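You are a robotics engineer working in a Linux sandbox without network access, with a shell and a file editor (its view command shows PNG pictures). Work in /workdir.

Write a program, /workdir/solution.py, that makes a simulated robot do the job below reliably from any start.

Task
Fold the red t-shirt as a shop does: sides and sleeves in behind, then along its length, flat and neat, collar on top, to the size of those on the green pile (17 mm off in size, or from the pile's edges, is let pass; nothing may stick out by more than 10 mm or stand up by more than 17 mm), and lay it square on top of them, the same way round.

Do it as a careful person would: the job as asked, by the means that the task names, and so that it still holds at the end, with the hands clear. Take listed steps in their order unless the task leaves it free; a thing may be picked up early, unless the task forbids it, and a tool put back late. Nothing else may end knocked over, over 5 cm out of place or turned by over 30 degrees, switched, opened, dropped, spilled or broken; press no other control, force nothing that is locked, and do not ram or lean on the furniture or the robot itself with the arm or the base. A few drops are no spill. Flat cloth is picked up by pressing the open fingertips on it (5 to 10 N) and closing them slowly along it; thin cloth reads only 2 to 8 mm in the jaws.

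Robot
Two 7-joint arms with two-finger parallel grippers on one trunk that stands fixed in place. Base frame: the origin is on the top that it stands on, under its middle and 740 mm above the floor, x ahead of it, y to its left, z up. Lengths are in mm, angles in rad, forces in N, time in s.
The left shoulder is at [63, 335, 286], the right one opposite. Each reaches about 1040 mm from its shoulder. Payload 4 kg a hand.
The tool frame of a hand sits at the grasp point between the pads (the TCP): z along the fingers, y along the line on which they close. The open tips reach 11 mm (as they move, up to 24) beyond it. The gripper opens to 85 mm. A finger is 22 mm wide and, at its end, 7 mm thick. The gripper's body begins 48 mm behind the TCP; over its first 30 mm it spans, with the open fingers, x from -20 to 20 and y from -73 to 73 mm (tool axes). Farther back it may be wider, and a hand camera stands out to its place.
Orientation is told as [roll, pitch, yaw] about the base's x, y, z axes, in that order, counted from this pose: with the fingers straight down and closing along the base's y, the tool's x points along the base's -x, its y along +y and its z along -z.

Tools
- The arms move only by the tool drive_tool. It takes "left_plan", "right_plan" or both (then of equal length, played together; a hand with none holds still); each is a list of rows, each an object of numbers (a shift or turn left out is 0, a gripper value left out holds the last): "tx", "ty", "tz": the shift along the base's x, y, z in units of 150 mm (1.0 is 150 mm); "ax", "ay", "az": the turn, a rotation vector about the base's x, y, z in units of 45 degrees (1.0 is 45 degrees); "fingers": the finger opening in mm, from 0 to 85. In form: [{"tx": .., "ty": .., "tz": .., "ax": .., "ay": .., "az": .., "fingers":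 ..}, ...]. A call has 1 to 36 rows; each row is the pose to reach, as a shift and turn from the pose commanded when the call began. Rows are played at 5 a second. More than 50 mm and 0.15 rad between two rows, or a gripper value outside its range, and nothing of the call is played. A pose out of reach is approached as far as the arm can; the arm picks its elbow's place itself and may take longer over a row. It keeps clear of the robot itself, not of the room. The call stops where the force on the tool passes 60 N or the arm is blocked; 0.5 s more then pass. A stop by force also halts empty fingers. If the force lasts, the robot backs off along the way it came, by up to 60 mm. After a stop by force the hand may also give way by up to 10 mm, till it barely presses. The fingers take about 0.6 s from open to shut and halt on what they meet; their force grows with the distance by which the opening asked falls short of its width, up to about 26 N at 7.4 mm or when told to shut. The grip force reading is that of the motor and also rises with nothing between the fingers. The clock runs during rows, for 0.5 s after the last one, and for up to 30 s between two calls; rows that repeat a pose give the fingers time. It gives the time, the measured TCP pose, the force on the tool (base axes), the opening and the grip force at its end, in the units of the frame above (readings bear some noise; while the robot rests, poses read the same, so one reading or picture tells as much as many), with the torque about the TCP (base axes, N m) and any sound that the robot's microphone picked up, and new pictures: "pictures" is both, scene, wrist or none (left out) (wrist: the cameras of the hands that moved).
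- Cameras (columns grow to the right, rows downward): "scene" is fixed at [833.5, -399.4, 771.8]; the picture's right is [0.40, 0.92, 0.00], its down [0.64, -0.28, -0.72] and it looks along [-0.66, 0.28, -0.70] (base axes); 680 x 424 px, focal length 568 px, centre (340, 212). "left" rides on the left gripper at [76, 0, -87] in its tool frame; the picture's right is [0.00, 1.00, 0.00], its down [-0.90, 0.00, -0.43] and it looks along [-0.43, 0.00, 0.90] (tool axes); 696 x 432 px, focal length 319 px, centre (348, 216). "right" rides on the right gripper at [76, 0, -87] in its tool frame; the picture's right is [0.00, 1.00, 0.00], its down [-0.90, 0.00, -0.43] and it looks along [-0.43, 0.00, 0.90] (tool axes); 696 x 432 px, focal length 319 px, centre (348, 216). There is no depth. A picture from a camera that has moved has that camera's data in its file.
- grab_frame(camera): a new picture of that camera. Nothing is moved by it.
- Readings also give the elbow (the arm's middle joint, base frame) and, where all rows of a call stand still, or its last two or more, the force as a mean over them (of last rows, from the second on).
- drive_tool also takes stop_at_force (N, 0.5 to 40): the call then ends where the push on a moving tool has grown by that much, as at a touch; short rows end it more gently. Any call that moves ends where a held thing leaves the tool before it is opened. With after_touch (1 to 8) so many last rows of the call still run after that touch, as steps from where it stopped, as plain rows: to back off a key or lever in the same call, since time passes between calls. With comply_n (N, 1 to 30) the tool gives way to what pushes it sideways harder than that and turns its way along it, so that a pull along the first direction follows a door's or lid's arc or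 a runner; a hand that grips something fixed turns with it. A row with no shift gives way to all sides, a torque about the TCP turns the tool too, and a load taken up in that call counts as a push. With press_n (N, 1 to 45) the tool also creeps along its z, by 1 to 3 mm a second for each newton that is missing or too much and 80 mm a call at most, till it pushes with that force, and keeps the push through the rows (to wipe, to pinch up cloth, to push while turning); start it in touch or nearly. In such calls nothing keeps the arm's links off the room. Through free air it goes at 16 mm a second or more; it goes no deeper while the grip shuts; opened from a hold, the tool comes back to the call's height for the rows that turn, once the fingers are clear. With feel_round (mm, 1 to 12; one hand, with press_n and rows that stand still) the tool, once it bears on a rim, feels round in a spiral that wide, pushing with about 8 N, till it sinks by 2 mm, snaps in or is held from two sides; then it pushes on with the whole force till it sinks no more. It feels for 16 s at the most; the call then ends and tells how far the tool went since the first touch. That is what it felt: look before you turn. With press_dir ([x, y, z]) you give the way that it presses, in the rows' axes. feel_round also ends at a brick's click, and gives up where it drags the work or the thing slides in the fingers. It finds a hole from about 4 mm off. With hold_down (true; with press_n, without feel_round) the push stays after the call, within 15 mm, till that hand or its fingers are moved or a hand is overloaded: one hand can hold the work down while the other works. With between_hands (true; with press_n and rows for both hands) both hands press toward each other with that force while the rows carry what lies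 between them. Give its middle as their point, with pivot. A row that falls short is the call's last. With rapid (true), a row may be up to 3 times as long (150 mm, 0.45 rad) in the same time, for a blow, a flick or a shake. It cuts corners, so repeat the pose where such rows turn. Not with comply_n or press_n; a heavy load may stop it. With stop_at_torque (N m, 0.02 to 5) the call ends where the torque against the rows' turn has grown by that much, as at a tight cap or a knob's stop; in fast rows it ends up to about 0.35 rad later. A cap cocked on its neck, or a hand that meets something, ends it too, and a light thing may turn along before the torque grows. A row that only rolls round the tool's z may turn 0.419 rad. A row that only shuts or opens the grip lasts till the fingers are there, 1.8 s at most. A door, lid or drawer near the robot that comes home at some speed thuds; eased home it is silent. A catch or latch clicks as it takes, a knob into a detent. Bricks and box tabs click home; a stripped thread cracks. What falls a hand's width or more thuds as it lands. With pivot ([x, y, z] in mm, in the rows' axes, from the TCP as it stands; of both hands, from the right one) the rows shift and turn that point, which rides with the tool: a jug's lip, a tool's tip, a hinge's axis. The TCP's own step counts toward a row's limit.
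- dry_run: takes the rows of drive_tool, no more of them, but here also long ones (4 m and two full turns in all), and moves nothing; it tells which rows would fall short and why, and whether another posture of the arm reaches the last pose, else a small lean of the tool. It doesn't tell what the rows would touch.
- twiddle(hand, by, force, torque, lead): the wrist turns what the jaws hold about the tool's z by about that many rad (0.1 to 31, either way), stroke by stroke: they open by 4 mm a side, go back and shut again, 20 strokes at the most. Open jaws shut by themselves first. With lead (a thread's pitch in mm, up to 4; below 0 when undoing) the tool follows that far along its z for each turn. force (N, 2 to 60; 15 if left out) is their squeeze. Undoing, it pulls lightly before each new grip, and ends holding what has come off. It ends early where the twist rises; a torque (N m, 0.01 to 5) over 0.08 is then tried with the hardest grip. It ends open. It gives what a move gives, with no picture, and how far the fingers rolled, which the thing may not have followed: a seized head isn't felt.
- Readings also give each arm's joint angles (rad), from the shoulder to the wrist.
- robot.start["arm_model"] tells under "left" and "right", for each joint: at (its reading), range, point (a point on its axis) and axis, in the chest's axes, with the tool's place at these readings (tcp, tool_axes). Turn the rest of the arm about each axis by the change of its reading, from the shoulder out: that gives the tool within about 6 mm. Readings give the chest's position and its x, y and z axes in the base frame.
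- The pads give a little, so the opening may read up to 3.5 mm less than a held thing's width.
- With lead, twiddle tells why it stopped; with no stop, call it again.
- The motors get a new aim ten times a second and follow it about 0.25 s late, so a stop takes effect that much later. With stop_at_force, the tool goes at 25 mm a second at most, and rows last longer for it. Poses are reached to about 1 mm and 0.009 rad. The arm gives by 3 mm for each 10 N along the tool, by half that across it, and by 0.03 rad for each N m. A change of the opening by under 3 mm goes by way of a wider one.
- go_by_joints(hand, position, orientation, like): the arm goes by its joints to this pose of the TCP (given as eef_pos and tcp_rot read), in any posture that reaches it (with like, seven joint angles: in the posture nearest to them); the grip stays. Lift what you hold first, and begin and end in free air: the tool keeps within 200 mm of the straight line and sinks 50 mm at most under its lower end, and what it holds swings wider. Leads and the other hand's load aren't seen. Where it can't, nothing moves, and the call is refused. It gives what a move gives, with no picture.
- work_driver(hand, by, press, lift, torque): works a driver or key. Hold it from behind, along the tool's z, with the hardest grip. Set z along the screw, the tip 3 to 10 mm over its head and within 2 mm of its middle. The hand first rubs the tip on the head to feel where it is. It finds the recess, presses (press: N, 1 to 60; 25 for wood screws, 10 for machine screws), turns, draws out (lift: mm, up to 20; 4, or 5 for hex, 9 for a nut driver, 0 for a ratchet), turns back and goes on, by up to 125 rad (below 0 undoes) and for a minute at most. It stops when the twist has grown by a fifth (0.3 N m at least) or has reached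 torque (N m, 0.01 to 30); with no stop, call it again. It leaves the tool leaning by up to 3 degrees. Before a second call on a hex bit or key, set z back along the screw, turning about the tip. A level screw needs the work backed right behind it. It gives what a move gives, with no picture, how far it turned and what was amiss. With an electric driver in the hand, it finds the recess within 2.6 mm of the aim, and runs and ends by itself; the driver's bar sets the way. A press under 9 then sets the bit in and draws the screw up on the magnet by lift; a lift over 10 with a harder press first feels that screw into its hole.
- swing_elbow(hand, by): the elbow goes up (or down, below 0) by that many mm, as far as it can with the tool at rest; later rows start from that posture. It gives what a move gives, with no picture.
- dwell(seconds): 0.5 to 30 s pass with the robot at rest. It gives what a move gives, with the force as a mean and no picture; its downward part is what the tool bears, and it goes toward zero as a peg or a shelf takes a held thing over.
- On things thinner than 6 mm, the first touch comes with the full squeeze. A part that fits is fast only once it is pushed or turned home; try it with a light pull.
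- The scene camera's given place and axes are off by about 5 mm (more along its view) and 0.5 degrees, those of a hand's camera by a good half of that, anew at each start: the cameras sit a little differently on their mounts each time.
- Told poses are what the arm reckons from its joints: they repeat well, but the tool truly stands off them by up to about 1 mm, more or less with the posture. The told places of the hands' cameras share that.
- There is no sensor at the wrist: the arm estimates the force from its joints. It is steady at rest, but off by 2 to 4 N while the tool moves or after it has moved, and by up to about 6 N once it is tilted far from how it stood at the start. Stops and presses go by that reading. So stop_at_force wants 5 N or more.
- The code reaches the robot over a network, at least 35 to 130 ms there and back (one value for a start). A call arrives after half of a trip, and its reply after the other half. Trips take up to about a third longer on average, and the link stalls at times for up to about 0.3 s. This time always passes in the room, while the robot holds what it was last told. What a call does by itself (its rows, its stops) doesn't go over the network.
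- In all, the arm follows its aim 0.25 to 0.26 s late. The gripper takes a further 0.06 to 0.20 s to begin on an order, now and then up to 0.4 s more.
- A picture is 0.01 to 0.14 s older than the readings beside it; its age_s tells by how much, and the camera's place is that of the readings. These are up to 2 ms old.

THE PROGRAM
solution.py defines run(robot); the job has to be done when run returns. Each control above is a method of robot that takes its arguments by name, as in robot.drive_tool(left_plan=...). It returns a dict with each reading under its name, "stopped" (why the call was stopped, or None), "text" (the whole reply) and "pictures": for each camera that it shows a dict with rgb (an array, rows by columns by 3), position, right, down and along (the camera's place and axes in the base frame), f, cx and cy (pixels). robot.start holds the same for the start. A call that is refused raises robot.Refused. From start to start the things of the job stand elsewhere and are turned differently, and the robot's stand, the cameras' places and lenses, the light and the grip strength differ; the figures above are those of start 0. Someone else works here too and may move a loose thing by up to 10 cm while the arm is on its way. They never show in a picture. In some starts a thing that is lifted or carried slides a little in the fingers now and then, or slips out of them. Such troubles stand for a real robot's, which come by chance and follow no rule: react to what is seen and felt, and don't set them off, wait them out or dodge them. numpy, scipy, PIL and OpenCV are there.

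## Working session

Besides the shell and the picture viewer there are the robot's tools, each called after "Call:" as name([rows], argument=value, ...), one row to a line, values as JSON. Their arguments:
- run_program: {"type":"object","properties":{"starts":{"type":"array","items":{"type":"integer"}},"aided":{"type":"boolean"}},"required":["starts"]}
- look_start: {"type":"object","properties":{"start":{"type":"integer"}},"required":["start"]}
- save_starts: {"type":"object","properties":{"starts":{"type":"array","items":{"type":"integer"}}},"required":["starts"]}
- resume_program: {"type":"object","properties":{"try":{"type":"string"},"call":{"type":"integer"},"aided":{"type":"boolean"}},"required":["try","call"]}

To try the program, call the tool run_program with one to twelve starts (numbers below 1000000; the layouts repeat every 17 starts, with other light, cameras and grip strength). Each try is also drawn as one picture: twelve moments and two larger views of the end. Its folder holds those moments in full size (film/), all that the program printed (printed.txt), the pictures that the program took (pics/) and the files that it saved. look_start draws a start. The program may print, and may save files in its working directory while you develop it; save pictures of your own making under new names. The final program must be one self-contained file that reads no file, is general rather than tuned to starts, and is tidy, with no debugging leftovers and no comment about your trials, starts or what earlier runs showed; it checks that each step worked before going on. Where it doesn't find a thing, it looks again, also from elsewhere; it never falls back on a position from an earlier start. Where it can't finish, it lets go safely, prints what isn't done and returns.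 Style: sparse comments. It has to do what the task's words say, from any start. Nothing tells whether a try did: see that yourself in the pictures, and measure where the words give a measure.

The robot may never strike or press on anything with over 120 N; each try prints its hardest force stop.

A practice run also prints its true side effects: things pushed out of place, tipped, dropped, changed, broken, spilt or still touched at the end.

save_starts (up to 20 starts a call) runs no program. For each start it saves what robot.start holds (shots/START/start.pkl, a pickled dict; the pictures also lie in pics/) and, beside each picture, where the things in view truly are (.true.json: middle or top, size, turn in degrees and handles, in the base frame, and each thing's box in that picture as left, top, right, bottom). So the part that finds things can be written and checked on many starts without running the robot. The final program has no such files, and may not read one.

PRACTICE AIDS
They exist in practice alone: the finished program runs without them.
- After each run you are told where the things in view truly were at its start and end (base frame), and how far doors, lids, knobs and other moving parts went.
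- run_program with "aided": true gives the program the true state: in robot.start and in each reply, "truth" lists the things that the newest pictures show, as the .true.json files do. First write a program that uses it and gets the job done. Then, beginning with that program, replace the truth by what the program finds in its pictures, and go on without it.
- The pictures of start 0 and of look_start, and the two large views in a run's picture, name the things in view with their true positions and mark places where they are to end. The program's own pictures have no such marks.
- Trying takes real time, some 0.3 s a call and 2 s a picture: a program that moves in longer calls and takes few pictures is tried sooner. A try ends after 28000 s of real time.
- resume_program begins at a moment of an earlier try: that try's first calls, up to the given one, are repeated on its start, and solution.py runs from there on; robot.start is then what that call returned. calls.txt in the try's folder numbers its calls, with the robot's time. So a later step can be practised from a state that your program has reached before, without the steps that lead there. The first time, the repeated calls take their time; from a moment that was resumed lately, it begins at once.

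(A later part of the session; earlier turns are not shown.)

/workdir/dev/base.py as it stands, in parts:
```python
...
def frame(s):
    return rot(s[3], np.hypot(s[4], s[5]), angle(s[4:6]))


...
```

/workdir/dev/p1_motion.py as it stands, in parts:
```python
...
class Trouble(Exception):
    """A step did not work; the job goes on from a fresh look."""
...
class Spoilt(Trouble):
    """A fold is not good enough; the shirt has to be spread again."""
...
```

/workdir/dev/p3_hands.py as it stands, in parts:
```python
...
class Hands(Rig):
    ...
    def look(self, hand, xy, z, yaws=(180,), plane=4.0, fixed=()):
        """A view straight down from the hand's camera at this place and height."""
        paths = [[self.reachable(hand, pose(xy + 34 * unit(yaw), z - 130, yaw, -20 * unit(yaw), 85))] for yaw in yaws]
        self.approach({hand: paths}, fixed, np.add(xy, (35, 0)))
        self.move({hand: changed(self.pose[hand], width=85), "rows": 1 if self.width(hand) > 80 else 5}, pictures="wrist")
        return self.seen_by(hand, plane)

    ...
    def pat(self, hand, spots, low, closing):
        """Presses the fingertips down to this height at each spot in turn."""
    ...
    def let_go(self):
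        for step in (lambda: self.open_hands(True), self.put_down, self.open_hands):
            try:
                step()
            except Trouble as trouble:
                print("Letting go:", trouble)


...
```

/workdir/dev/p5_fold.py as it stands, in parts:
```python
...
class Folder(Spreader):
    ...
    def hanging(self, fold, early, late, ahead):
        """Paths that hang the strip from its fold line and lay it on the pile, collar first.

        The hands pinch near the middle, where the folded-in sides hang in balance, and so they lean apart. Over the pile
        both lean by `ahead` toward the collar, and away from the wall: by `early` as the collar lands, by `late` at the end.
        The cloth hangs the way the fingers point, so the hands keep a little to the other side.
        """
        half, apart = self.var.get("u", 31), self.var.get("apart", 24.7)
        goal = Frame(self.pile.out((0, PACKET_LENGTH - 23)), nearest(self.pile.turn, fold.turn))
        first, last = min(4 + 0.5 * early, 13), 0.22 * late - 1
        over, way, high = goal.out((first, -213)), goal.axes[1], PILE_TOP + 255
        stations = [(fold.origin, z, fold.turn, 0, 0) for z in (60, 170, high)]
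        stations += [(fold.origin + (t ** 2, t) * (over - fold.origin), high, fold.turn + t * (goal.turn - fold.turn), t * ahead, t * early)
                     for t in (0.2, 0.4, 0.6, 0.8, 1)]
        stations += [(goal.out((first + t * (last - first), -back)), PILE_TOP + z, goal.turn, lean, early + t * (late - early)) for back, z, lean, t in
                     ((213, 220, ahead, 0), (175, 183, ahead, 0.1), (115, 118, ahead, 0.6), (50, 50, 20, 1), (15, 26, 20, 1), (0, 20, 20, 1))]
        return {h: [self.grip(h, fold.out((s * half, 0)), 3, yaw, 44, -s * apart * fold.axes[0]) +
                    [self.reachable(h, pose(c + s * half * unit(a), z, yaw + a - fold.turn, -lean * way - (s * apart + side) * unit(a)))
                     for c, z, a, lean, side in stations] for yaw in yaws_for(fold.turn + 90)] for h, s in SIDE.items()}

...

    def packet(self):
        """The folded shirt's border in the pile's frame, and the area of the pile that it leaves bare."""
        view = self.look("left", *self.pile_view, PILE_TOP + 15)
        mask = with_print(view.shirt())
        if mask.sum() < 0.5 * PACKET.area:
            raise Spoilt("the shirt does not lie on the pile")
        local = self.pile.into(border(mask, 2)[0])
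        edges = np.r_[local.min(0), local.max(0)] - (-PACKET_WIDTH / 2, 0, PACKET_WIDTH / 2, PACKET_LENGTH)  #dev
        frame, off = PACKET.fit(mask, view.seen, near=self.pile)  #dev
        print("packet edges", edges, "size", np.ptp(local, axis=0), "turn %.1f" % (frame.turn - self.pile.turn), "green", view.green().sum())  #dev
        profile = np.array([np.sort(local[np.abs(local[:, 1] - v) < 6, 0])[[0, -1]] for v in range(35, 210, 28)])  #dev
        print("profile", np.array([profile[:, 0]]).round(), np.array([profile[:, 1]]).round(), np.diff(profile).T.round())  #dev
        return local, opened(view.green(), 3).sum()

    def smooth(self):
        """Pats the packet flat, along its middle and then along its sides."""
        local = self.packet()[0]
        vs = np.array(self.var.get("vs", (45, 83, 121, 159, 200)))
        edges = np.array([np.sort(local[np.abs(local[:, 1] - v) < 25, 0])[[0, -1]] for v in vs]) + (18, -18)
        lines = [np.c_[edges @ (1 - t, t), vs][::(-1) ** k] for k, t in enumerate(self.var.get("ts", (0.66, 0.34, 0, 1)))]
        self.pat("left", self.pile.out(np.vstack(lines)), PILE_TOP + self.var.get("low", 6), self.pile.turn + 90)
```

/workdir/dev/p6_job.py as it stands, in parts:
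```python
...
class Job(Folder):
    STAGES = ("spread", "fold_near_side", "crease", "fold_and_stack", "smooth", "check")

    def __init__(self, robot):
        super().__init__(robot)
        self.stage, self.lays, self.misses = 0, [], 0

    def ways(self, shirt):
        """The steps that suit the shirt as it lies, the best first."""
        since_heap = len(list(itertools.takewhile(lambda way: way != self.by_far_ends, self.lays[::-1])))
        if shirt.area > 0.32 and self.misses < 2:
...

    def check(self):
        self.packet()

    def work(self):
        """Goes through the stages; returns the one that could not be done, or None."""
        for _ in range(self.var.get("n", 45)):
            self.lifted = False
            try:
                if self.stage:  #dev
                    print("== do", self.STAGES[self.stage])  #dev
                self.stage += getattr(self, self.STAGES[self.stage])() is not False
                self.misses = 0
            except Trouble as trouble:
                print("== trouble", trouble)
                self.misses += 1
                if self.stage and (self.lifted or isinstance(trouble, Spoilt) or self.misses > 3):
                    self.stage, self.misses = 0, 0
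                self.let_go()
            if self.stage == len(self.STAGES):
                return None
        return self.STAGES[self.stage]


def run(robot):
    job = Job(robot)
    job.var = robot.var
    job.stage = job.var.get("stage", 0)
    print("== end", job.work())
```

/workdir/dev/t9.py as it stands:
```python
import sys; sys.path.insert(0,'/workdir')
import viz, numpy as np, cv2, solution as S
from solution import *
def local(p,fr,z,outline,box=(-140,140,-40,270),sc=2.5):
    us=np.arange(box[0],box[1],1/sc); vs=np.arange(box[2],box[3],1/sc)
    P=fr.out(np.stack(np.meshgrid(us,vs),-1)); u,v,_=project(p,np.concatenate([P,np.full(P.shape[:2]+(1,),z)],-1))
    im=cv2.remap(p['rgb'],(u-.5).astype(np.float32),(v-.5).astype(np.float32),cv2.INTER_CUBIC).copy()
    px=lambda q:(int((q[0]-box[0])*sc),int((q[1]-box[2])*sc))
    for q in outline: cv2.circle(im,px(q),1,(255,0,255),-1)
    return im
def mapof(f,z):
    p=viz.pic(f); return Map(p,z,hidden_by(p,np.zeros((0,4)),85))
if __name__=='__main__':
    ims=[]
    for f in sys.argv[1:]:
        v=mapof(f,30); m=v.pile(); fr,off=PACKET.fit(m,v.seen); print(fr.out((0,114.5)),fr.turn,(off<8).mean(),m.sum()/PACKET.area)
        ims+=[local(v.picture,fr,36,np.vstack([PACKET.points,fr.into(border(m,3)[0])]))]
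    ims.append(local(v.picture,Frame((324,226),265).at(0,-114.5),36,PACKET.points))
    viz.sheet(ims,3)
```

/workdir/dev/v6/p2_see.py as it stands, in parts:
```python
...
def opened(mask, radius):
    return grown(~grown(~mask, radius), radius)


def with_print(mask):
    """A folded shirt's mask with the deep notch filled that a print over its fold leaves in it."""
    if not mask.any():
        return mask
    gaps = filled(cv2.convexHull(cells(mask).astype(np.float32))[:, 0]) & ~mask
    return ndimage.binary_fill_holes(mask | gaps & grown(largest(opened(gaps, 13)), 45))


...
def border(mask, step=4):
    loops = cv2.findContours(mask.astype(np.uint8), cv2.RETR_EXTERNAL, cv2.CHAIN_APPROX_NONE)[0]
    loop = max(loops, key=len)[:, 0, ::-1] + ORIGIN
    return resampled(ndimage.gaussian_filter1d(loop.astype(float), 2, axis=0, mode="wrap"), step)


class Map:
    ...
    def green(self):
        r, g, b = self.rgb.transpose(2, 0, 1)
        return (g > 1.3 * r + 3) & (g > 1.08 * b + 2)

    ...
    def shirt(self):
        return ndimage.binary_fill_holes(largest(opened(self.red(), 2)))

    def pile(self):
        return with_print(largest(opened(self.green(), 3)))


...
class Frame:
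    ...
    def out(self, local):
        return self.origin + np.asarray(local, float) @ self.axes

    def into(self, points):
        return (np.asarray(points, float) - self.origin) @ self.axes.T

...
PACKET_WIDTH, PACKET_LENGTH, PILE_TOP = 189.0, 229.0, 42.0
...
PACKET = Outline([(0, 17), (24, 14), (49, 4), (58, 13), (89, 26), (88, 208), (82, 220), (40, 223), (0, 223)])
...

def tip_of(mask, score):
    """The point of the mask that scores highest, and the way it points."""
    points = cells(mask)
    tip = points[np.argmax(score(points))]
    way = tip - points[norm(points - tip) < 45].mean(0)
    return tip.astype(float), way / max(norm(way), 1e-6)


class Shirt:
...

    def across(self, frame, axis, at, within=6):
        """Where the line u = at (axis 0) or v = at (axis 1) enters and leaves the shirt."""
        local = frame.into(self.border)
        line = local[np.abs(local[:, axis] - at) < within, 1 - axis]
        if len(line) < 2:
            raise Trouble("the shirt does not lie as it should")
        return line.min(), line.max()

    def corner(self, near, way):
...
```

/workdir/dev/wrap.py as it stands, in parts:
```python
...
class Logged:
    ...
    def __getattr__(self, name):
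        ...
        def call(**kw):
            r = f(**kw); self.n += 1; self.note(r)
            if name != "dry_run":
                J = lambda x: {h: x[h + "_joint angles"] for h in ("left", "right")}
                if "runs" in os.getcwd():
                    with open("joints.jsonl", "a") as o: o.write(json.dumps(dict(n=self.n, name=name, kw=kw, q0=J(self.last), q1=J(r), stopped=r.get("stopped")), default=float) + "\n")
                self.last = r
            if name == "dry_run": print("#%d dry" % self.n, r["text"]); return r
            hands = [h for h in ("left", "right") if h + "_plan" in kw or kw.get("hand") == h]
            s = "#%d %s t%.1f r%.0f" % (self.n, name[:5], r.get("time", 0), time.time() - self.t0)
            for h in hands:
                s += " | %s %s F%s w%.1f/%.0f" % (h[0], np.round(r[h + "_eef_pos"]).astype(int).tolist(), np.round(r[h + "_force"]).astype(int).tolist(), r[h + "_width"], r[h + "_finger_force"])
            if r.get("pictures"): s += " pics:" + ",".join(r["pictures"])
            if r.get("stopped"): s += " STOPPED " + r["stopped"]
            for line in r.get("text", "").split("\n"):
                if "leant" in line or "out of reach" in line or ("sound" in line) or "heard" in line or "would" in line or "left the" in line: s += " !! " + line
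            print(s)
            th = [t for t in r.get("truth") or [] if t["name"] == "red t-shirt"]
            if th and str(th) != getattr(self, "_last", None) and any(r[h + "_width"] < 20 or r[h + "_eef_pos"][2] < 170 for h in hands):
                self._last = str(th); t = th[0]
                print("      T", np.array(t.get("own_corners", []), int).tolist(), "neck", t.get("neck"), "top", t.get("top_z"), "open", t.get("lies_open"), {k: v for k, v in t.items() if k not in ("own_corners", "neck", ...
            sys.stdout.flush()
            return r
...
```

```bash
cd /workdir/dev; grep -vE "^approach|^choices" ../runs/034_start3/log.txt | tail -32 | cut -c1-200; python3 t12.py ../runs/034_start3
```

```text
#11 drive t322.9 r39 | l [336, -233, 79] F[0, 0, 1] w44.1/0 | r [418, -228, 80] F[-2, 0, 2] w44.7/0 pics:right,left
drift {'left': array([3., 0.]), 'right': array([-5., -3.])}
#12 drive t331.8 r107 | l [337, -237, 31] F[-1, 0, 9] w6.7/16 | r [419, -228, 30] F[-1, 1, 10] w4.8/30
      T [[390, -39, 2], [334, -56, 2], [436, -352, 8], [352, -334, 1]] neck [405.0, -429.0, 2.0] top 26.0 open 0.47 {}
#13 drive t337.2 r143 | l [296, 12, 321] F[-1, 0, 1] w6.1/14 | r [347, -52, 315] F[-1, -1, 0] w4.4/31
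      T [[330, -17, 102], [287, 26, 105], [295, -40, 143], [325, 5, 166]] neck [290.0, -32.0, 96.0] top 314.0 open 0.11 {}
#14 drive t341.0 r172 | l [214, 161, 316] F[0, -1, 0] w5.2/31 | r [217, 80, 316] F[0, 0, 1] w4.4/31
      T [[212, 103, 101], [196, 148, 103], [170, 101, 144], [218, 123, 160]] neck [166.0, 108.0, 97.0] top 310.0 open 0.1 {}
#15 drive t344.8 r207 | l [424, 174, 81] F[-1, -1, 1] w5.2/31 | r [427, 92, 82] F[-2, 0, 1] w4.4/31
      T [[259, 106, 53], [260, 156, 53], [268, 109, 68], [314, 134, 63]] neck [224.0, 119.0, 43.0] top 83.0 open 0.27 {}
#16 drive t348.0 r226 | l [436, 191, 150] F[0, 0, 1] w85.3/0 | r [440, 76, 150] F[-1, -1, 1] w84.8/0
      T [[258, 106, 51], [258, 156, 51], [265, 109, 65], [312, 134, 63]] neck [223.0, 120.0, 43.0] top 83.0 open 0.28 {}
== do smooth
#17 go_by t353.4 r230 | l [520, 190, 324] F[0, 0, 1] w85.3/0
#18 go_by t358.1 r234 | l [326, 170, 277] F[-1, -1, 1] w85.3/0
#19 go_by t365.9 r240 | r [440, -500, 304] F[0, 0, 1] w84.8/0
#20 drive t366.7 r242 | l [327, 170, 277] F[-1, -1, 0] w85.3/0 pics:left
packet edges [-5.7  2.   9.2 -9. ] size [203.9 218. ] turn 1.2 green 0
profile [[-100.  -98.  -95.  -93.  -90.  -86.  -83.]] [[ 99. 104. 100.  96.  93.  93.  92.]] [[199. 201. 195. 188. 183. 178. 174.]]
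#21 go_by t373.5 r247 | l [257, 98, 154] F[0, -2, 0] w85.3/0
#22 drive t381.8 r282 | l [411, 150, 73] F[0, -1, 4] w23.9/0
      T [[257, 105, 46], [256, 156, 47], [261, 108, 56], [310, 133, 59]] neck [216.0, 120.0, 43.0] top 74.0 open 0.29 {}
#23 drive t389.5 r319 | l [256, 206, 116] F[-1, 0, -1] w23.9/0
      T [[257, 105, 45], [250, 156, 46], [260, 107, 55], [309, 135, 58]] neck [214.0, 119.0, 43.0] top 74.0 open 0.29 {}
#24 drive t397.3 r358 | l [373, 55, 117] F[-1, -1, 1] w23.9/0
      T [[257, 105, 45], [249, 156, 46], [260, 107, 56], [309, 135, 58]] neck [213.0, 119.0, 43.0] top 74.0 open 0.3 {}
#25 drive t402.9 r390 | l [260, 40, 202] F[0, 0, 1] w23.9/0
== do packet
#26 go_by t409.3 r396 | l [326, 171, 277] F[-1, -2, 1] w23.9/0
#27 drive t411.1 r398 | l [326, 170, 277] F[-1, 0, 0] w85.3/0 pics:left
packet edges [-6.2 -3.7 10.3 -9.5] size [205.5 223.2] turn 2.8 green 0
profile [[-101.  -98.  -95.  -93.  -89.  -88.  -84.]] [[101. 105. 103.  99.  96.  95.  92.]] [[201. 203. 198. 192. 185. 182. 176.]]
034_start3 lo [-100.  -98.  -95.  -92.  -88.  -86.  -83.] hi [ 98. 102. 102.  99.  95.  94.  90.] w [198. 200. 197. 190. 183. 180. 174.] v [ -3. 218.]
    strip [186. 184. 178. 175. 176. 179. 180. 182. 186.]
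```

View /workdir/runs/034_start3/film.png

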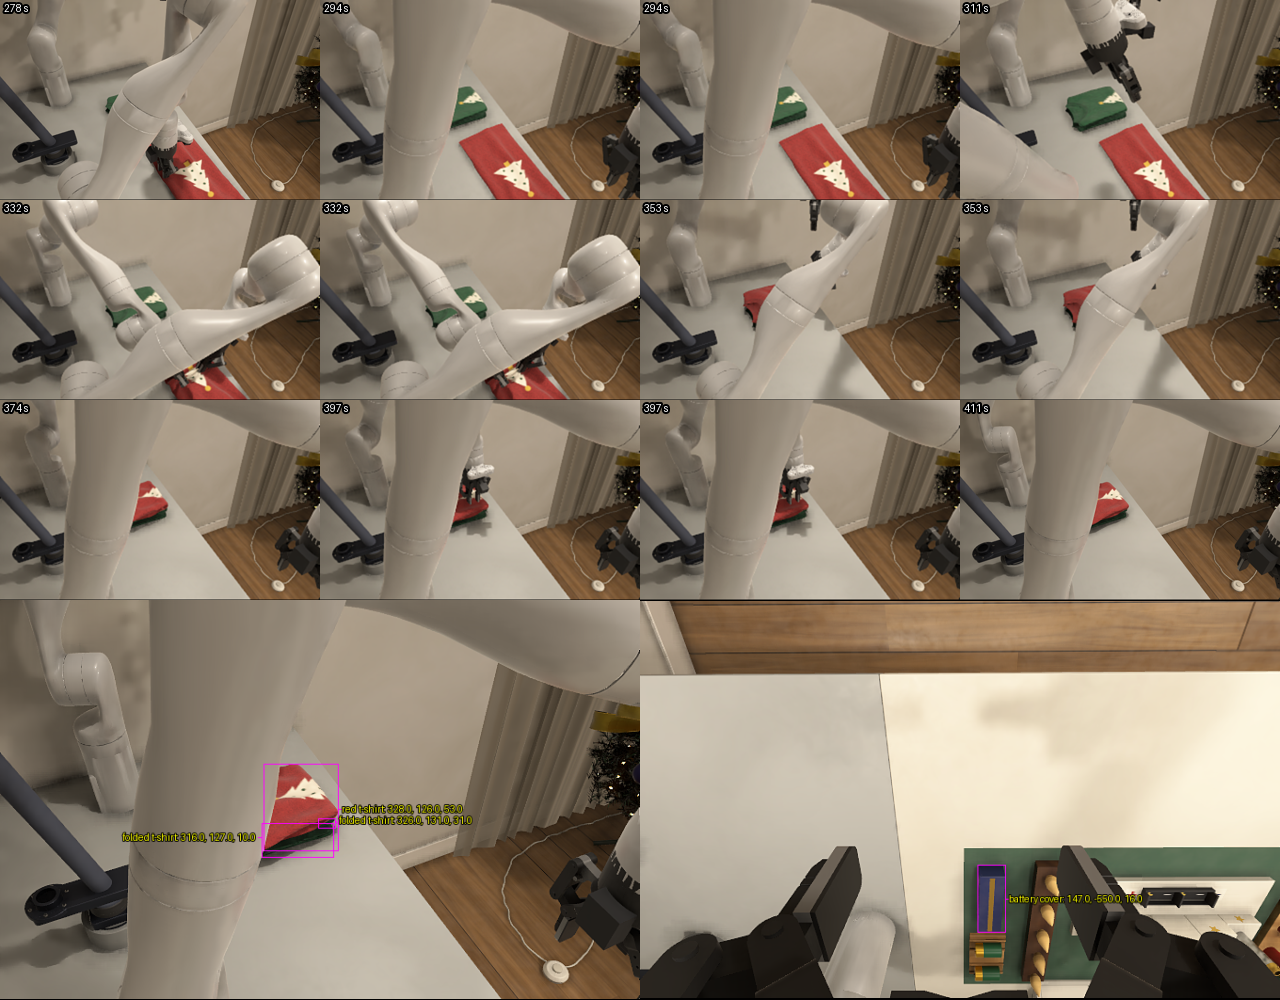

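```bash
cd /workdir/dev; python3 - <<'E'
def sub(f, a, b):
    s=open(f).read(); assert s.count(a)==1,(f,a,s.count(a)); open(f,'w').write(s.replace(a,b))
s=open('p5_fold.py').read()
s=s[:s.index('    def packet(self):')]+'''    def packet(self):
        """A view of the folded shirt on the pile, and its border in the pile's frame."""
        view = self.look("left", *self.pile_view, PILE_TOP + 13)
        mask = with_print(view.shirt())
        if mask.sum() < 0.5 * PACKET.area:
            raise Spoilt("the shirt does not lie on the pile")
        local = self.pile.into(border(mask, 2)[0])
        edges = np.r_[local.min(0), local.max(0)] - (-PACKET_WIDTH / 2, 0, PACKET_WIDTH / 2, PACKET_LENGTH)  #dev
        print("packet edges", edges, "size", np.ptp(local, axis=0), "green", opened(view.green(), 3).sum())  #dev
        profile = np.array([ends(local, 1, v, 6) for v in range(35, 210, 28)])  #dev
        print("profile", np.array([profile[:, 0]]).round(), np.array([profile[:, 1]]).round(), np.diff(profile).T.round())  #dev
        return view, local

    def smooth(self):
        """Pats the packet flat, along its middle and then along its sides."""
        local, vs = self.packet()[1], np.arange(44, 201, 39)
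        edges = np.array([ends(local, 1, v, 25) for v in vs]) + (18, -18)
        lines = [np.c_[edges @ (1 - t, t), vs][::(-1) ** k] for k, t in enumerate((0.66, 0.34, 0, 1))]
        self.pat("left", self.pile.out(np.vstack(lines)), PILE_TOP + 6, self.pile.turn + 90)

    def faults(self):
        """How far the packet is off the pile, each measure as a share of what is let pass."""
        view, local = self.packet()
        low, high, size = local.min(0), local.max(0), np.array([PACKET_WIDTH, PACKET_LENGTH])
        sides = np.array([ends(local, 1, v, 5) for v in np.linspace(low[1] + 35, high[1] - 15, 20)]) * (-1, 1)
        return {"its size": np.abs(high - low - size).max() / 17,
                "its edges": np.abs(np.r_[low, high - size] + np.tile((PACKET_WIDTH / 2, 0), 2)).max() / 17,
                "what sticks out": (sides.max(0) - np.percentile(sides, 70, axis=0)).max() / 10,
                "the bare part of the pile": opened(view.green(), 3).sum() / (17 * PACKET_LENGTH)}
'''
open('p5_fold.py','w').write(s)
sub('p5_fold.py','PACKET_LENGTH - 23','PACKET_LENGTH - 20')
sub('p5_fold.py','half, apart = self.var.get("u", 31), self.var.get("apart", 24.7)','half, apart = self.var.get("u", 32), self.var.get("apart", 24)')
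sub('p2_see.py','''        local = frame.into(self.border)
        line = local[np.abs(local[:, axis] - at) < within, 1 - axis]
        if len(line) < 2:
            raise Trouble("the shirt does not lie as it should")
        return line.min(), line.max()
''','''        return ends(frame.into(self.border), axis, at)
''')
sub('p2_see.py','''    def across(self, frame, axis, at, within=6):
        """Where the line u = at (axis 0) or v = at (axis 1) enters and leaves the shirt."""
''','''    def across(self, frame, axis, at):
''')
sub('p2_see.py','''def tip_of(mask, score):''','''def ends(loop, axis, at, within=6):
    """Where the line u = at (axis 0) or v = at (axis 1) enters and leaves a border."""
    line = loop[np.abs(loop[:, axis] - at) < within, 1 - axis]
    if len(line) < 2:
        raise Trouble("the shirt does not lie as it should")
    return line.min(), line.max()


def tip_of(mask, score):''')
s=open('p6_job.py').read()
s=s[:s.index('    def check(self):')]+'''    def check(self):
        """A packet that is off, or nearly so, is folded again while there is time."""
        self.worst = max(self.faults().items(), key=lambda fault: fault[1])
        print("== worst", self.worst)  #dev
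        if self.worst[1] > self.var.get("limit", 0.88 if self.steps < 45 else 1) and self.steps < self.var.get("redo", 80):
            raise Spoilt("the packet is off in " + self.worst[0])

    def work(self):
        """Goes through the stages; returns what is not done, or None."""
        stages = list(self.STAGES)
        while self.stage < len(stages) and self.steps < self.var.get("n", 120):
            self.lifted, self.steps = False, self.steps + 1
            try:
                if self.stage:  #dev
                    print("== do", stages[self.stage])  #dev
                self.stage += getattr(self, stages[self.stage])() is not False
                self.misses = 0
            except Trouble as trouble:
                print("== trouble", trouble)
                self.misses += 1
                if self.stage and (self.lifted or isinstance(trouble, Spoilt) or self.misses > 3):
                    self.stage, self.misses = 0, 0
                self.let_go()
        if self.stage < len(stages):
            return ", ".join(list(self.STAGES.values())[self.stage:])
        return "the packet is off in " + self.worst[0] if self.worst[1] > 1 else None


def run(robot):
    job = Job(robot)
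    job.var = robot.var  #dev
    job.stage = job.var.get("stage", 0)  #dev
    undone = job.work()
    print("Not done: " + undone if undone else "The shirt lies folded on the pile.")
'''
open('p6_job.py','w').write(s)
sub('p6_job.py','''    STAGES = ("spread", "fold_near_side", "crease", "fold_and_stack", "smooth", "check")
''','''    STAGES = {"spread": "spreading the shirt and folding its far side in", "fold_near_side": "folding its near side in",
              "crease": "pressing the side folds", "fold_and_stack": "folding it along its length onto the pile",
              "smooth": "patting it flat", "check": "measuring it"}
''')
sub('p6_job.py','self.stage, self.lays, self.misses = 0, [], 0','self.stage, self.steps, self.misses, self.lays, self.worst = 0, 0, 0, [], None')
sub('wrap.py','''"lies_open", "name", "corners", "centre")''','''"lies_open", "name")''')
E
./build.sh "{'all':{'n':60,'redo':30}}" $(cat parts); python3 -c "import sys; sys.path.insert(0,'/workdir'); import solution"
```

```text
(no output)
```

Call:
run_program(starts=[12,13,14,15,16,17,18,19,22,26,27,28], aided=true)

```text
start 12: the program ran to its end; ended at 2065 s after 437 calls; force stops 0; side effects: none; picture: runs/035_start12/film.png
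truly, at the start (base frame, mm): red t-shirt middle [273.0, -43.0, 26.0], its own corners (two of the hem, then the upper outer ends) [[255.0, -38.0, 1.0], [292.0, -93.0, 1.0], [316.0, -128.0, 5.0], [202.0, 26.0, 1.0]], the middle of its top edge [281.0, -158.0, 1.0], 24% lying open; folded t-shirt middle [273.0, 222.0, 31.0], turned 90.0 degrees; folded t-shirt middle [263.0, 220.0, 10.0], turned 87.0 degrees; battery cover middle [147.0, -550.0, 16.0], turned 180.0 degrees
truly, at the end (base frame, mm): red t-shirt middle [278.0, 225.0, 53.0], its own corners (two of the hem, then the upper outer ends) [[182.0, 192.0, 46.0], [209.0, 271.0, 53.0], [222.0, 189.0, 60.0], [246.0, 209.0, 49.0]], the middle of its top edge [167.0, 228.0, 43.0], 28% lying open; folded t-shirt middle [273.0, 222.0, 31.0], turned 90.0 degrees; folded t-shirt middle [263.0, 220.0, 10.0], turned 87.0 degrees; battery cover middle [147.0, -550.0, 16.0], turned 180.0 degrees

start 13: the program ran to its end; ended at 482 s after 102 calls; force stops 0; side effects: none; picture: runs/035_start13/film.png
truly, at the start (base frame, mm): red t-shirt middle [287.0, -117.0, 26.0], its own corners (two of the hem, then the upper outer ends) [[269.0, -112.0, 1.0], [306.0, -167.0, 1.0], [330.0, -202.0, 5.0], [217.0, -47.0, 1.0]], the middle of its top edge [293.0, -232.0, 1.0], 24% lying open; folded t-shirt middle [377.0, 149.0, 31.0], turned 85.0 degrees; folded t-shirt middle [367.0, 151.0, 10.0], turned 82.0 degrees
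truly, at the end (base frame, mm): red t-shirt middle [382.0, 147.0, 54.0], its own corners (two of the hem, then the upper outer ends) [[288.0, 119.0, 47.0], [318.0, 191.0, 51.0], [318.0, 120.0, 58.0], [340.0, 167.0, 49.0]], the middle of its top edge [268.0, 160.0, 44.0], 29% lying open; battery cover middle [197.0, -550.0, 16.0], turned 180.0 degrees

start 14: the program ran to its end; ended at 463 s after 101 calls; force stops 0; side effects: none; picture: runs/035_start14/film.png
truly, at the start (base frame, mm): red t-shirt middle [250.0, -44.0, 26.0], its own corners (two of the hem, then the upper outer ends) [[235.0, -32.0, 1.0], [247.0, -98.0, 1.0], [255.0, -139.0, 5.0], [213.0, 47.0, 1.0]], the middle of its top edge [210.0, -153.0, 1.0], 24% lying open; folded t-shirt middle [308.0, 216.0, 31.0], turned 121.0 degrees; folded t-shirt middle [302.0, 211.0, 10.0], turned 118.0 degrees
truly, at the end (base frame, mm): red t-shirt middle [321.0, 219.0, 52.0], its own corners (two of the hem, then the upper outer ends) [[255.0, 159.0, 45.0], [231.0, 231.0, 51.0], [282.0, 170.0, 57.0], [271.0, 225.0, 46.0]], the middle of its top edge [228.0, 148.0, 43.0], 30% lying open; folded t-shirt middle [308.0, 216.0, 31.0], turned 121.0 degrees; folded t-shirt middle [302.0, 211.0, 10.0], turned 118.0 degrees; battery cover middle [147.0, -550.0, 16.0], turned 180.0 degrees

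start 15: the program ran to its end; ended at 1785 s after 390 calls; force stops 0; side effects: none; picture: runs/035_start15/film.png
truly, at the start (base frame, mm): red t-shirt middle [226.0, -106.0, 26.0], its own corners (two of the hem, then the upper outer ends) [[208.0, -103.0, 1.0], [254.0, -152.0, 1.0], [283.0, -182.0, 5.0], [145.0, -49.0, 1.0]], the middle of its top edge [253.0, -218.0, 1.0], 24% lying open; folded t-shirt middle [329.0, 129.0, 31.0], turned 83.0 degrees; folded t-shirt middle [319.0, 133.0, 10.0], turned 80.0 degrees
truly, at the end (base frame, mm): red t-shirt middle [334.0, 122.0, 52.0], its own corners (two of the hem, then the upper outer ends) [[238.0, 89.0, 47.0], [260.0, 194.0, 52.0], [268.0, 113.0, 54.0], [273.0, 162.0, 47.0]], the middle of its top edge [220.0, 127.0, 43.0], 30% lying open; folded t-shirt middle [329.0, 129.0, 31.0], turned 83.0 degrees; folded t-shirt middle [319.0, 133.0, 10.0], turned 80.0 degrees; battery cover middle [147.0, -550.0, 16.0], turned 180.0 degrees

start 16: the program ran to its end; ended at 967 s after 207 calls; force stops 0; side effects: none; picture: runs/035_start16/film.png
truly, at the start (base frame, mm): red t-shirt middle [324.0, -161.0, 26.0], its own corners (two of the hem, then the upper outer ends) [[305.0, -160.0, 1.0], [353.0, -206.0, 1.0], [384.0, -235.0, 5.0], [240.0, -108.0, 1.0]], the middle of its top edge [355.0, -272.0, 1.0], 24% lying open; folded t-shirt middle [345.0, 271.0, 31.0], turned 85.0 degrees; folded t-shirt middle [335.0, 274.0, 10.0], turned 82.0 degrees
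truly, at the end (base frame, mm): red t-shirt middle [348.0, 272.0, 52.0], its own corners (two of the hem, then the upper outer ends) [[258.0, 253.0, 47.0], [269.0, 315.0, 49.0], [276.0, 263.0, 57.0], [306.0, 270.0, 49.0]], the middle of its top edge [236.0, 292.0, 43.0], 29% lying open; folded t-shirt middle [345.0, 271.0, 31.0], turned 85.0 degrees; folded t-shirt middle [335.0, 274.0, 10.0], turned 82.0 degrees; battery cover middle [197.0, -550.0, 16.0], turned 180.0 degrees

start 17: the program ran to its end; ended at 948 s after 205 calls; force stops 0; side effects: none; picture: runs/035_start17/film.png
truly, at the start (base frame, mm): red t-shirt middle [263.0, -137.0, 26.0], its own corners (two of the hem, then the upper outer ends) [[244.0, -138.0, 1.0], [298.0, -177.0, 1.0], [333.0, -201.0, 5.0], [173.0, -97.0, 1.0]], the middle of its top edge [310.0, -242.0, 1.0], 24% lying open; folded t-shirt middle [302.0, 251.0, 31.0], turned 65.0 degrees
truly, at the end (base frame, mm): red t-shirt middle [314.0, 246.0, 53.0], its own corners (two of the hem, then the upper outer ends) [[217.0, 265.0, 46.0], [250.0, 342.0, 48.0], [257.0, 236.0, 61.0], [298.0, 276.0, 50.0]], the middle of its top edge [212.0, 294.0, 44.0], 29% lying open; folded t-shirt middle [302.0, 251.0, 31.0], turned 65.0 degrees; folded t-shirt middle [293.0, 246.0, 10.0], turned 63.0 degrees; battery cover middle [147.0, -550.0, 16.0], turned 180.0 degrees

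start 18: the program ran to its end; ended at 2702 s after 568 calls; force stops 0; side effects: none; picture: runs/035_start18/film.png
truly, at the start (base frame, mm): red t-shirt middle [262.0, -129.0, 26.0], its own corners (two of the hem, then the upper outer ends) [[243.0, -129.0, 1.0], [296.0, -170.0, 1.0], [330.0, -195.0, 5.0], [173.0, -86.0, 1.0]], the middle of its top edge [306.0, -235.0, 1.0], 24% lying open; battery cover middle [147.0, -550.0, 16.0], turned 180.0 degrees; folded t-shirt middle [326.0, 261.0, 31.0], turned 100.0 degrees
truly, at the end (base frame, mm): red t-shirt middle [328.0, 272.0, 54.0], its own corners (two of the hem, then the upper outer ends) [[237.0, 207.0, 48.0], [237.0, 314.0, 50.0], [269.0, 258.0, 46.0], [289.0, 269.0, 47.0]], the middle of its top edge [216.0, 250.0, 43.0], 29% lying open; folded t-shirt middle [326.0, 261.0, 31.0], turned 101.0 degrees; folded t-shirt middle [315.0, 249.0, 10.0], turned 98.0 degrees; battery cover middle [147.0, -550.0, 16.0], turned 180.0 degrees

start 19: the program ran to its end; ended at 2478 s after 535 calls; force stops 0; side effects: none; picture: runs/035_start19/film.png
truly, at the start (base frame, mm): red t-shirt middle [228.0, -146.0, 26.0], its own corners (two of the hem, then the upper outer ends) [[209.0, -142.0, 1.0], [251.0, -194.0, 1.0], [277.0, -227.0, 5.0], [152.0, -82.0, 1.0]], the middle of its top edge [244.0, -260.0, 1.0], 24% lying open; folded t-shirt middle [314.0, 271.0, 31.0], turned 80.0 degrees; folded t-shirt middle [304.0, 273.0, 10.0], turned 77.0 degrees
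truly, at the end (base frame, mm): red t-shirt middle [328.0, 267.0, 54.0], its own corners (two of the hem, then the upper outer ends) [[237.0, 255.0, 48.0], [253.0, 330.0, 48.0], [272.0, 236.0, 64.0], [292.0, 278.0, 51.0]], the middle of its top edge [223.0, 288.0, 47.0], 27% lying open; folded t-shirt middle [314.0, 271.0, 31.0], turned 79.0 degrees; folded t-shirt middle [304.0, 273.0, 10.0], turned 77.0 degrees; battery cover middle [147.0, -550.0, 16.0], turned 180.0 degrees

start 22: the program ran to its end; ended at 1451 s after 315 calls; force stops 0; side effects: none; picture: runs/035_start22/film.png
truly, at the start (base frame, mm): red t-shirt middle [342.0, -136.0, 26.0], its own corners (two of the hem, then the upper outer ends) [[328.0, -123.0, 1.0], [336.0, -190.0, 1.0], [342.0, -231.0, 5.0], [310.0, -43.0, 1.0]], the middle of its top edge [297.0, -242.0, 1.0], 24% lying open
truly, at the end (base frame, mm): red t-shirt middle [294.0, 256.0, 53.0], its own corners (two of the hem, then the upper outer ends) [[175.0, 279.0, 46.0], [238.0, 346.0, 50.0], [227.0, 266.0, 58.0], [271.0, 301.0, 52.0]], the middle of its top edge [201.0, 305.0, 46.0], 28% lying open; folded t-shirt middle [289.0, 258.0, 31.0], turned 60.0 degrees; folded t-shirt middle [280.0, 255.0, 10.0], turned 57.0 degrees; battery cover middle [147.0, -550.0, 16.0], turned 180.0 degrees

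start 26: the program ran to its end; ended at 1963 s after 437 calls; force stops 0; side effects: none; picture: runs/035_start26/film.png
truly, at the start (base frame, mm): red t-shirt middle [282.0, -39.0, 26.0], its own corners (two of the hem, then the upper outer ends) [[265.0, -30.0, 1.0], [291.0, -92.0, 1.0], [308.0, -130.0, 5.0], [226.0, 42.0, 1.0]], the middle of its top edge [267.0, -153.0, 1.0], 24% lying open; folded t-shirt middle [324.0, 226.0, 31.0], turned 85.0 degrees; folded t-shirt middle [314.0, 228.0, 10.0], turned 82.0 degrees; battery cover middle [147.0, -550.0, 16.0], turned 180.0 degrees
truly, at the end (base frame, mm): red t-shirt middle [334.0, 222.0, 53.0], its own corners (two of the hem, then the upper outer ends) [[233.0, 187.0, 45.0], [243.0, 271.0, 43.0], [274.0, 189.0, 62.0], [292.0, 225.0, 47.0]], the middle of its top edge [223.0, 237.0, 43.0], 28% lying open; battery cover middle [147.0, -550.0, 16.0], turned 180.0 degrees

start 27: the program ran to its end; ended at 2089 s after 453 calls; force stops 1, the hardest at 60 N; side effects: none; picture: runs/035_start27/film.png
truly, at the start (base frame, mm): red t-shirt middle [345.0, -89.0, 26.0], its own corners (two of the hem, then the upper outer ends) [[330.0, -78.0, 1.0], [347.0, -142.0, 1.0], [359.0, -183.0, 5.0], [301.0, 0.0, 1.0]], the middle of its top edge [315.0, -200.0, 1.0], 24% lying open; folded t-shirt middle [322.0, 205.0, 31.0], turned 110.0 degrees; folded t-shirt middle [313.0, 195.0, 10.0], turned 108.0 degrees
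truly, at the end (base frame, mm): red t-shirt middle [332.0, 200.0, 53.0], its own corners (two of the hem, then the upper outer ends) [[262.0, 133.0, 46.0], [252.0, 223.0, 53.0], [294.0, 146.0, 59.0], [276.0, 207.0, 51.0]], the middle of its top edge [228.0, 157.0, 43.0], 29% lying open; battery cover middle [147.0, -550.0, 16.0], turned 180.0 degrees

start 28: the program ran to its end; ended at 1670 s after 352 calls; force stops 0; side effects: none; picture: runs/035_start28/film.png
truly, at the start (base frame, mm): red t-shirt middle [273.0, -79.0, 26.0], its own corners (two of the hem, then the upper outer ends) [[256.0, -71.0, 1.0], [288.0, -130.0, 1.0], [308.0, -167.0, 5.0], [210.0, -3.0, 1.0]], the middle of its top edge [270.0, -194.0, 1.0], 24% lying open; battery cover middle [147.0, -550.0, 16.0], turned 180.0 degrees; folded t-shirt middle [301.0, 268.0, 31.0], turned 117.0 degrees; folded t-shirt middle [295.0, 263.0, 10.0], turned 115.0 degrees
truly, at the end (base frame, mm): red t-shirt middle [309.0, 277.0, 53.0], its own corners (two of the hem, then the upper outer ends) [[271.0, 216.0, 43.0], [227.0, 299.0, 45.0], [229.0, 270.0, 43.0], [255.0, 245.0, 43.0]], the middle of its top edge [208.0, 213.0, 43.0], 32% lying open; folded t-shirt middle [301.0, 268.0, 31.0], turned 117.0 degrees; folded t-shirt middle [295.0, 263.0, 10.0], turned 115.0 degrees; battery cover middle [147.0, -550.0, 16.0], turned 180.0 degrees
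```

```bash
cd /workdir/dev; cat > summ.sh <<'E'
#!/bin/bash
for d in "$@"; do echo "== ${d##*/}"; grep -E "^== |STOPPED|^Not|^The shirt" $d/log.txt | sed -E 's/== do //; s/== //; s/by_far_ends/E/; s/by_shoulders/S/; s/by_hem/H/; s/fold_far_side/FAR/; s/fold_near_side/NEAR/; s/fold_and_stack/STACK/; s/skip the arms have no room there/-room/; s/skip the cloth lies too near an edge/-edge/; s/trouble the /!/; s/np.float64\(([0-9]\.[0-9]{2})[0-9]*\)/\1/; s/^#([0-9]+).*STOPPED/#\1 STOPPED/' | tr '\n' ' '; echo; done
E
chmod +x summ.sh; ./summ.sh ../runs/035_*
```

```text
== 035_start12
E E S H S H S FAR NEAR crease #113 STOPPED stopped in row 5 (right hand): the held thing left the tool; the commanded pose is now the measured one !! stopped in row 5 (right hand): the held thing left the tool; the commanded pose is now the measured one trouble a move fell short: stopped in row 5 (right hand): the held thing left the tool; the commanded pose is now the measured one crease #120 STOPPED stopped in row 5 (right hand): the held thing left the tool; the commanded pose is now the measured one !! stopped in row 5 (right hand): the held thing left the tool; the commanded pose is now the measured one trouble a move fell short: stopped in row 5 (right hand): the held thing left the tool; the commanded pose is now the measured one crease STACK smooth check worst ('its size', 1.53) !packet is off in its size E E E E S S -room E E E H S S -room E E E E !cloth did not draw out E S H S FAR NEAR crease STACK smooth check worst ('its edges', 0.68) The shirt lies folded on the pile. 
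== 035_start13
E S H S FAR NEAR crease STACK smooth check worst ('what sticks out', 0.44) The shirt lies folded on the pile. 
== 035_start14
E S H S FAR NEAR crease STACK smooth check worst ('its size', 0.39) The shirt lies folded on the pile. 
== 035_start15
E E S H S FAR NEAR crease STACK smooth check worst ('its size', 1.28) !packet is off in its size E E trouble no cloth in the right hand E S H S H S FAR NEAR crease STACK smooth check worst ('its size', 1.75) !packet is off in its size E E E E S -edge H S FAR NEAR crease STACK smooth check worst ('its size', 1.72) Not done: the packet is off in its size 
== 035_start16
E S H S FAR NEAR crease STACK smooth check worst ('its size', 1.07) !packet is off in its size E E H S FAR NEAR crease STACK refused left smooth check worst ('its edges', 0.86) The shirt lies folded on the pile. 
== 035_start17
E S H S FAR NEAR crease STACK smooth check worst ('its size', 1.79) !packet is off in its size E E H S FAR NEAR crease STACK refused left smooth check worst ('its edges', 0.61) The shirt lies folded on the pile. 
== 035_start18
E E E S refused left refused left skip the left arm finds no way E S -edge H S S -room E E S H S H S FAR NEAR crease STACK smooth check worst ('its edges', 0.97) !packet is off in its edges E E S H S H S H S H E S H S H S H S H E E E !cloth did not draw out E E S FAR NEAR crease STACK smooth check worst ('its edges', 1.46) Not done: the packet is off in its edges 
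== 035_start19
E S S -edge E S H S H S FAR NEAR crease STACK smooth check worst ('its size', 0.99) !packet is off in its size E #156 STOPPED stopped in row 13 (left hand): the arm was blocked (hand on the other arm); the commanded pose is now the measured one trouble a move fell short: stopped in row 13 (left hand): the arm was blocked (hand on the other arm); the commanded pose is now the measured one refused left refused left refused right refused right !right arm finds no way refused right refused right !right arm finds no way refused right E trouble no cloth in the right hand E !cloth did not draw out E S H S FAR NEAR crease STACK smooth check worst ('its size', 1.13) !packet is off in its size E refused right S S -room E S S -room E E S S -room E E E H -edge H -edge E S H S H S FAR NEAR crease STACK smooth check worst ('its edges', 0.49) The shirt lies folded on the pile. 
== 035_start22
E S -room E S S -room E E S FAR NEAR crease STACK smooth check worst ('its edges', 1.01) !packet is off in its edges E E S FAR NEAR crease STACK smooth check worst ('its size', 0.92) !packet is off in its size E E S FAR NEAR crease STACK again left smooth check worst ('its size', 0.84) The shirt lies folded on the pile. 
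== 035_start26
E S H S FAR NEAR crease STACK smooth check worst ('its size', 0.97) !packet is off in its size E E S -edge H S FAR NEAR crease STACK smooth check worst ('its size', 1.00) !packet is off in its size E #207 STOPPED stopped in row 14 (left hand): the arm was blocked (hand on the other arm); the commanded pose is now the measured one trouble a move fell short: stopped in row 14 (left hand): the arm was blocked (hand on the other arm); the commanded pose is now the measured one #209 STOPPED stopped in row 6 (right hand): the arm was blocked (hand on the other arm); the commanded pose is now the measured one !! the left forearm leant on something, up to 103 N E E S S -room E E S S -room E S -edge E E #324 STOPPED stopped in row 31 (right hand): the held thing left the tool; the commanded pose is now the measured one !! stopped in row 31 (right hand): the held thing left the tool; the commanded pose is now the measured one trouble a move fell short: stopped in row 31 (right hand): the held thing left the tool; the commanded pose is now the measured one E E S S -edge E S FAR NEAR crease STACK smooth check worst ('what sticks out', 0.31) The shirt lies folded on the pile. 
== 035_start27
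E E S S -room E E S S -room E E E H S S -room E E S FAR NEAR crease #213 STOPPED stopped in row 4 (right hand): the held thing left the tool; the commanded pose is now the measured one !! stopped in row 4 (right hand): the held thing left the tool; the commanded pose is now the measured one trouble a move fell short: stopped in row 4 (right hand): the held thing left the tool; the commanded pose is now the measured one crease STACK smooth check worst ('its size', 1.20) !packet is off in its size E E E E E #310 STOPPED stopped in row 3 (right hand): the force on the tool passed its limit at 60 N (the readings are from after the stop); the commanded pose is now the measured one trouble a move fell short: stopped in row 3 (right hand): the force on the tool passed its limit at 60 N (the readings are from after the stop); the commanded pose is now the measured one E E E E S H S FAR NEAR crease STACK smooth check worst ('its size', 0.80) The shirt lies folded on the pile. 
== 035_start28
E S H S H S FAR NEAR crease STACK smooth check worst ('its size', 1.18) !packet is off in its size E E E S H S FAR NEAR crease STACK smooth check worst ('its size', 1.09) !packet is off in its size E trouble no cloth in the right hand E S H S FAR NEAR crease STACK smooth check worst ('its size', 1.48) Not done: the packet is off in its size 
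```

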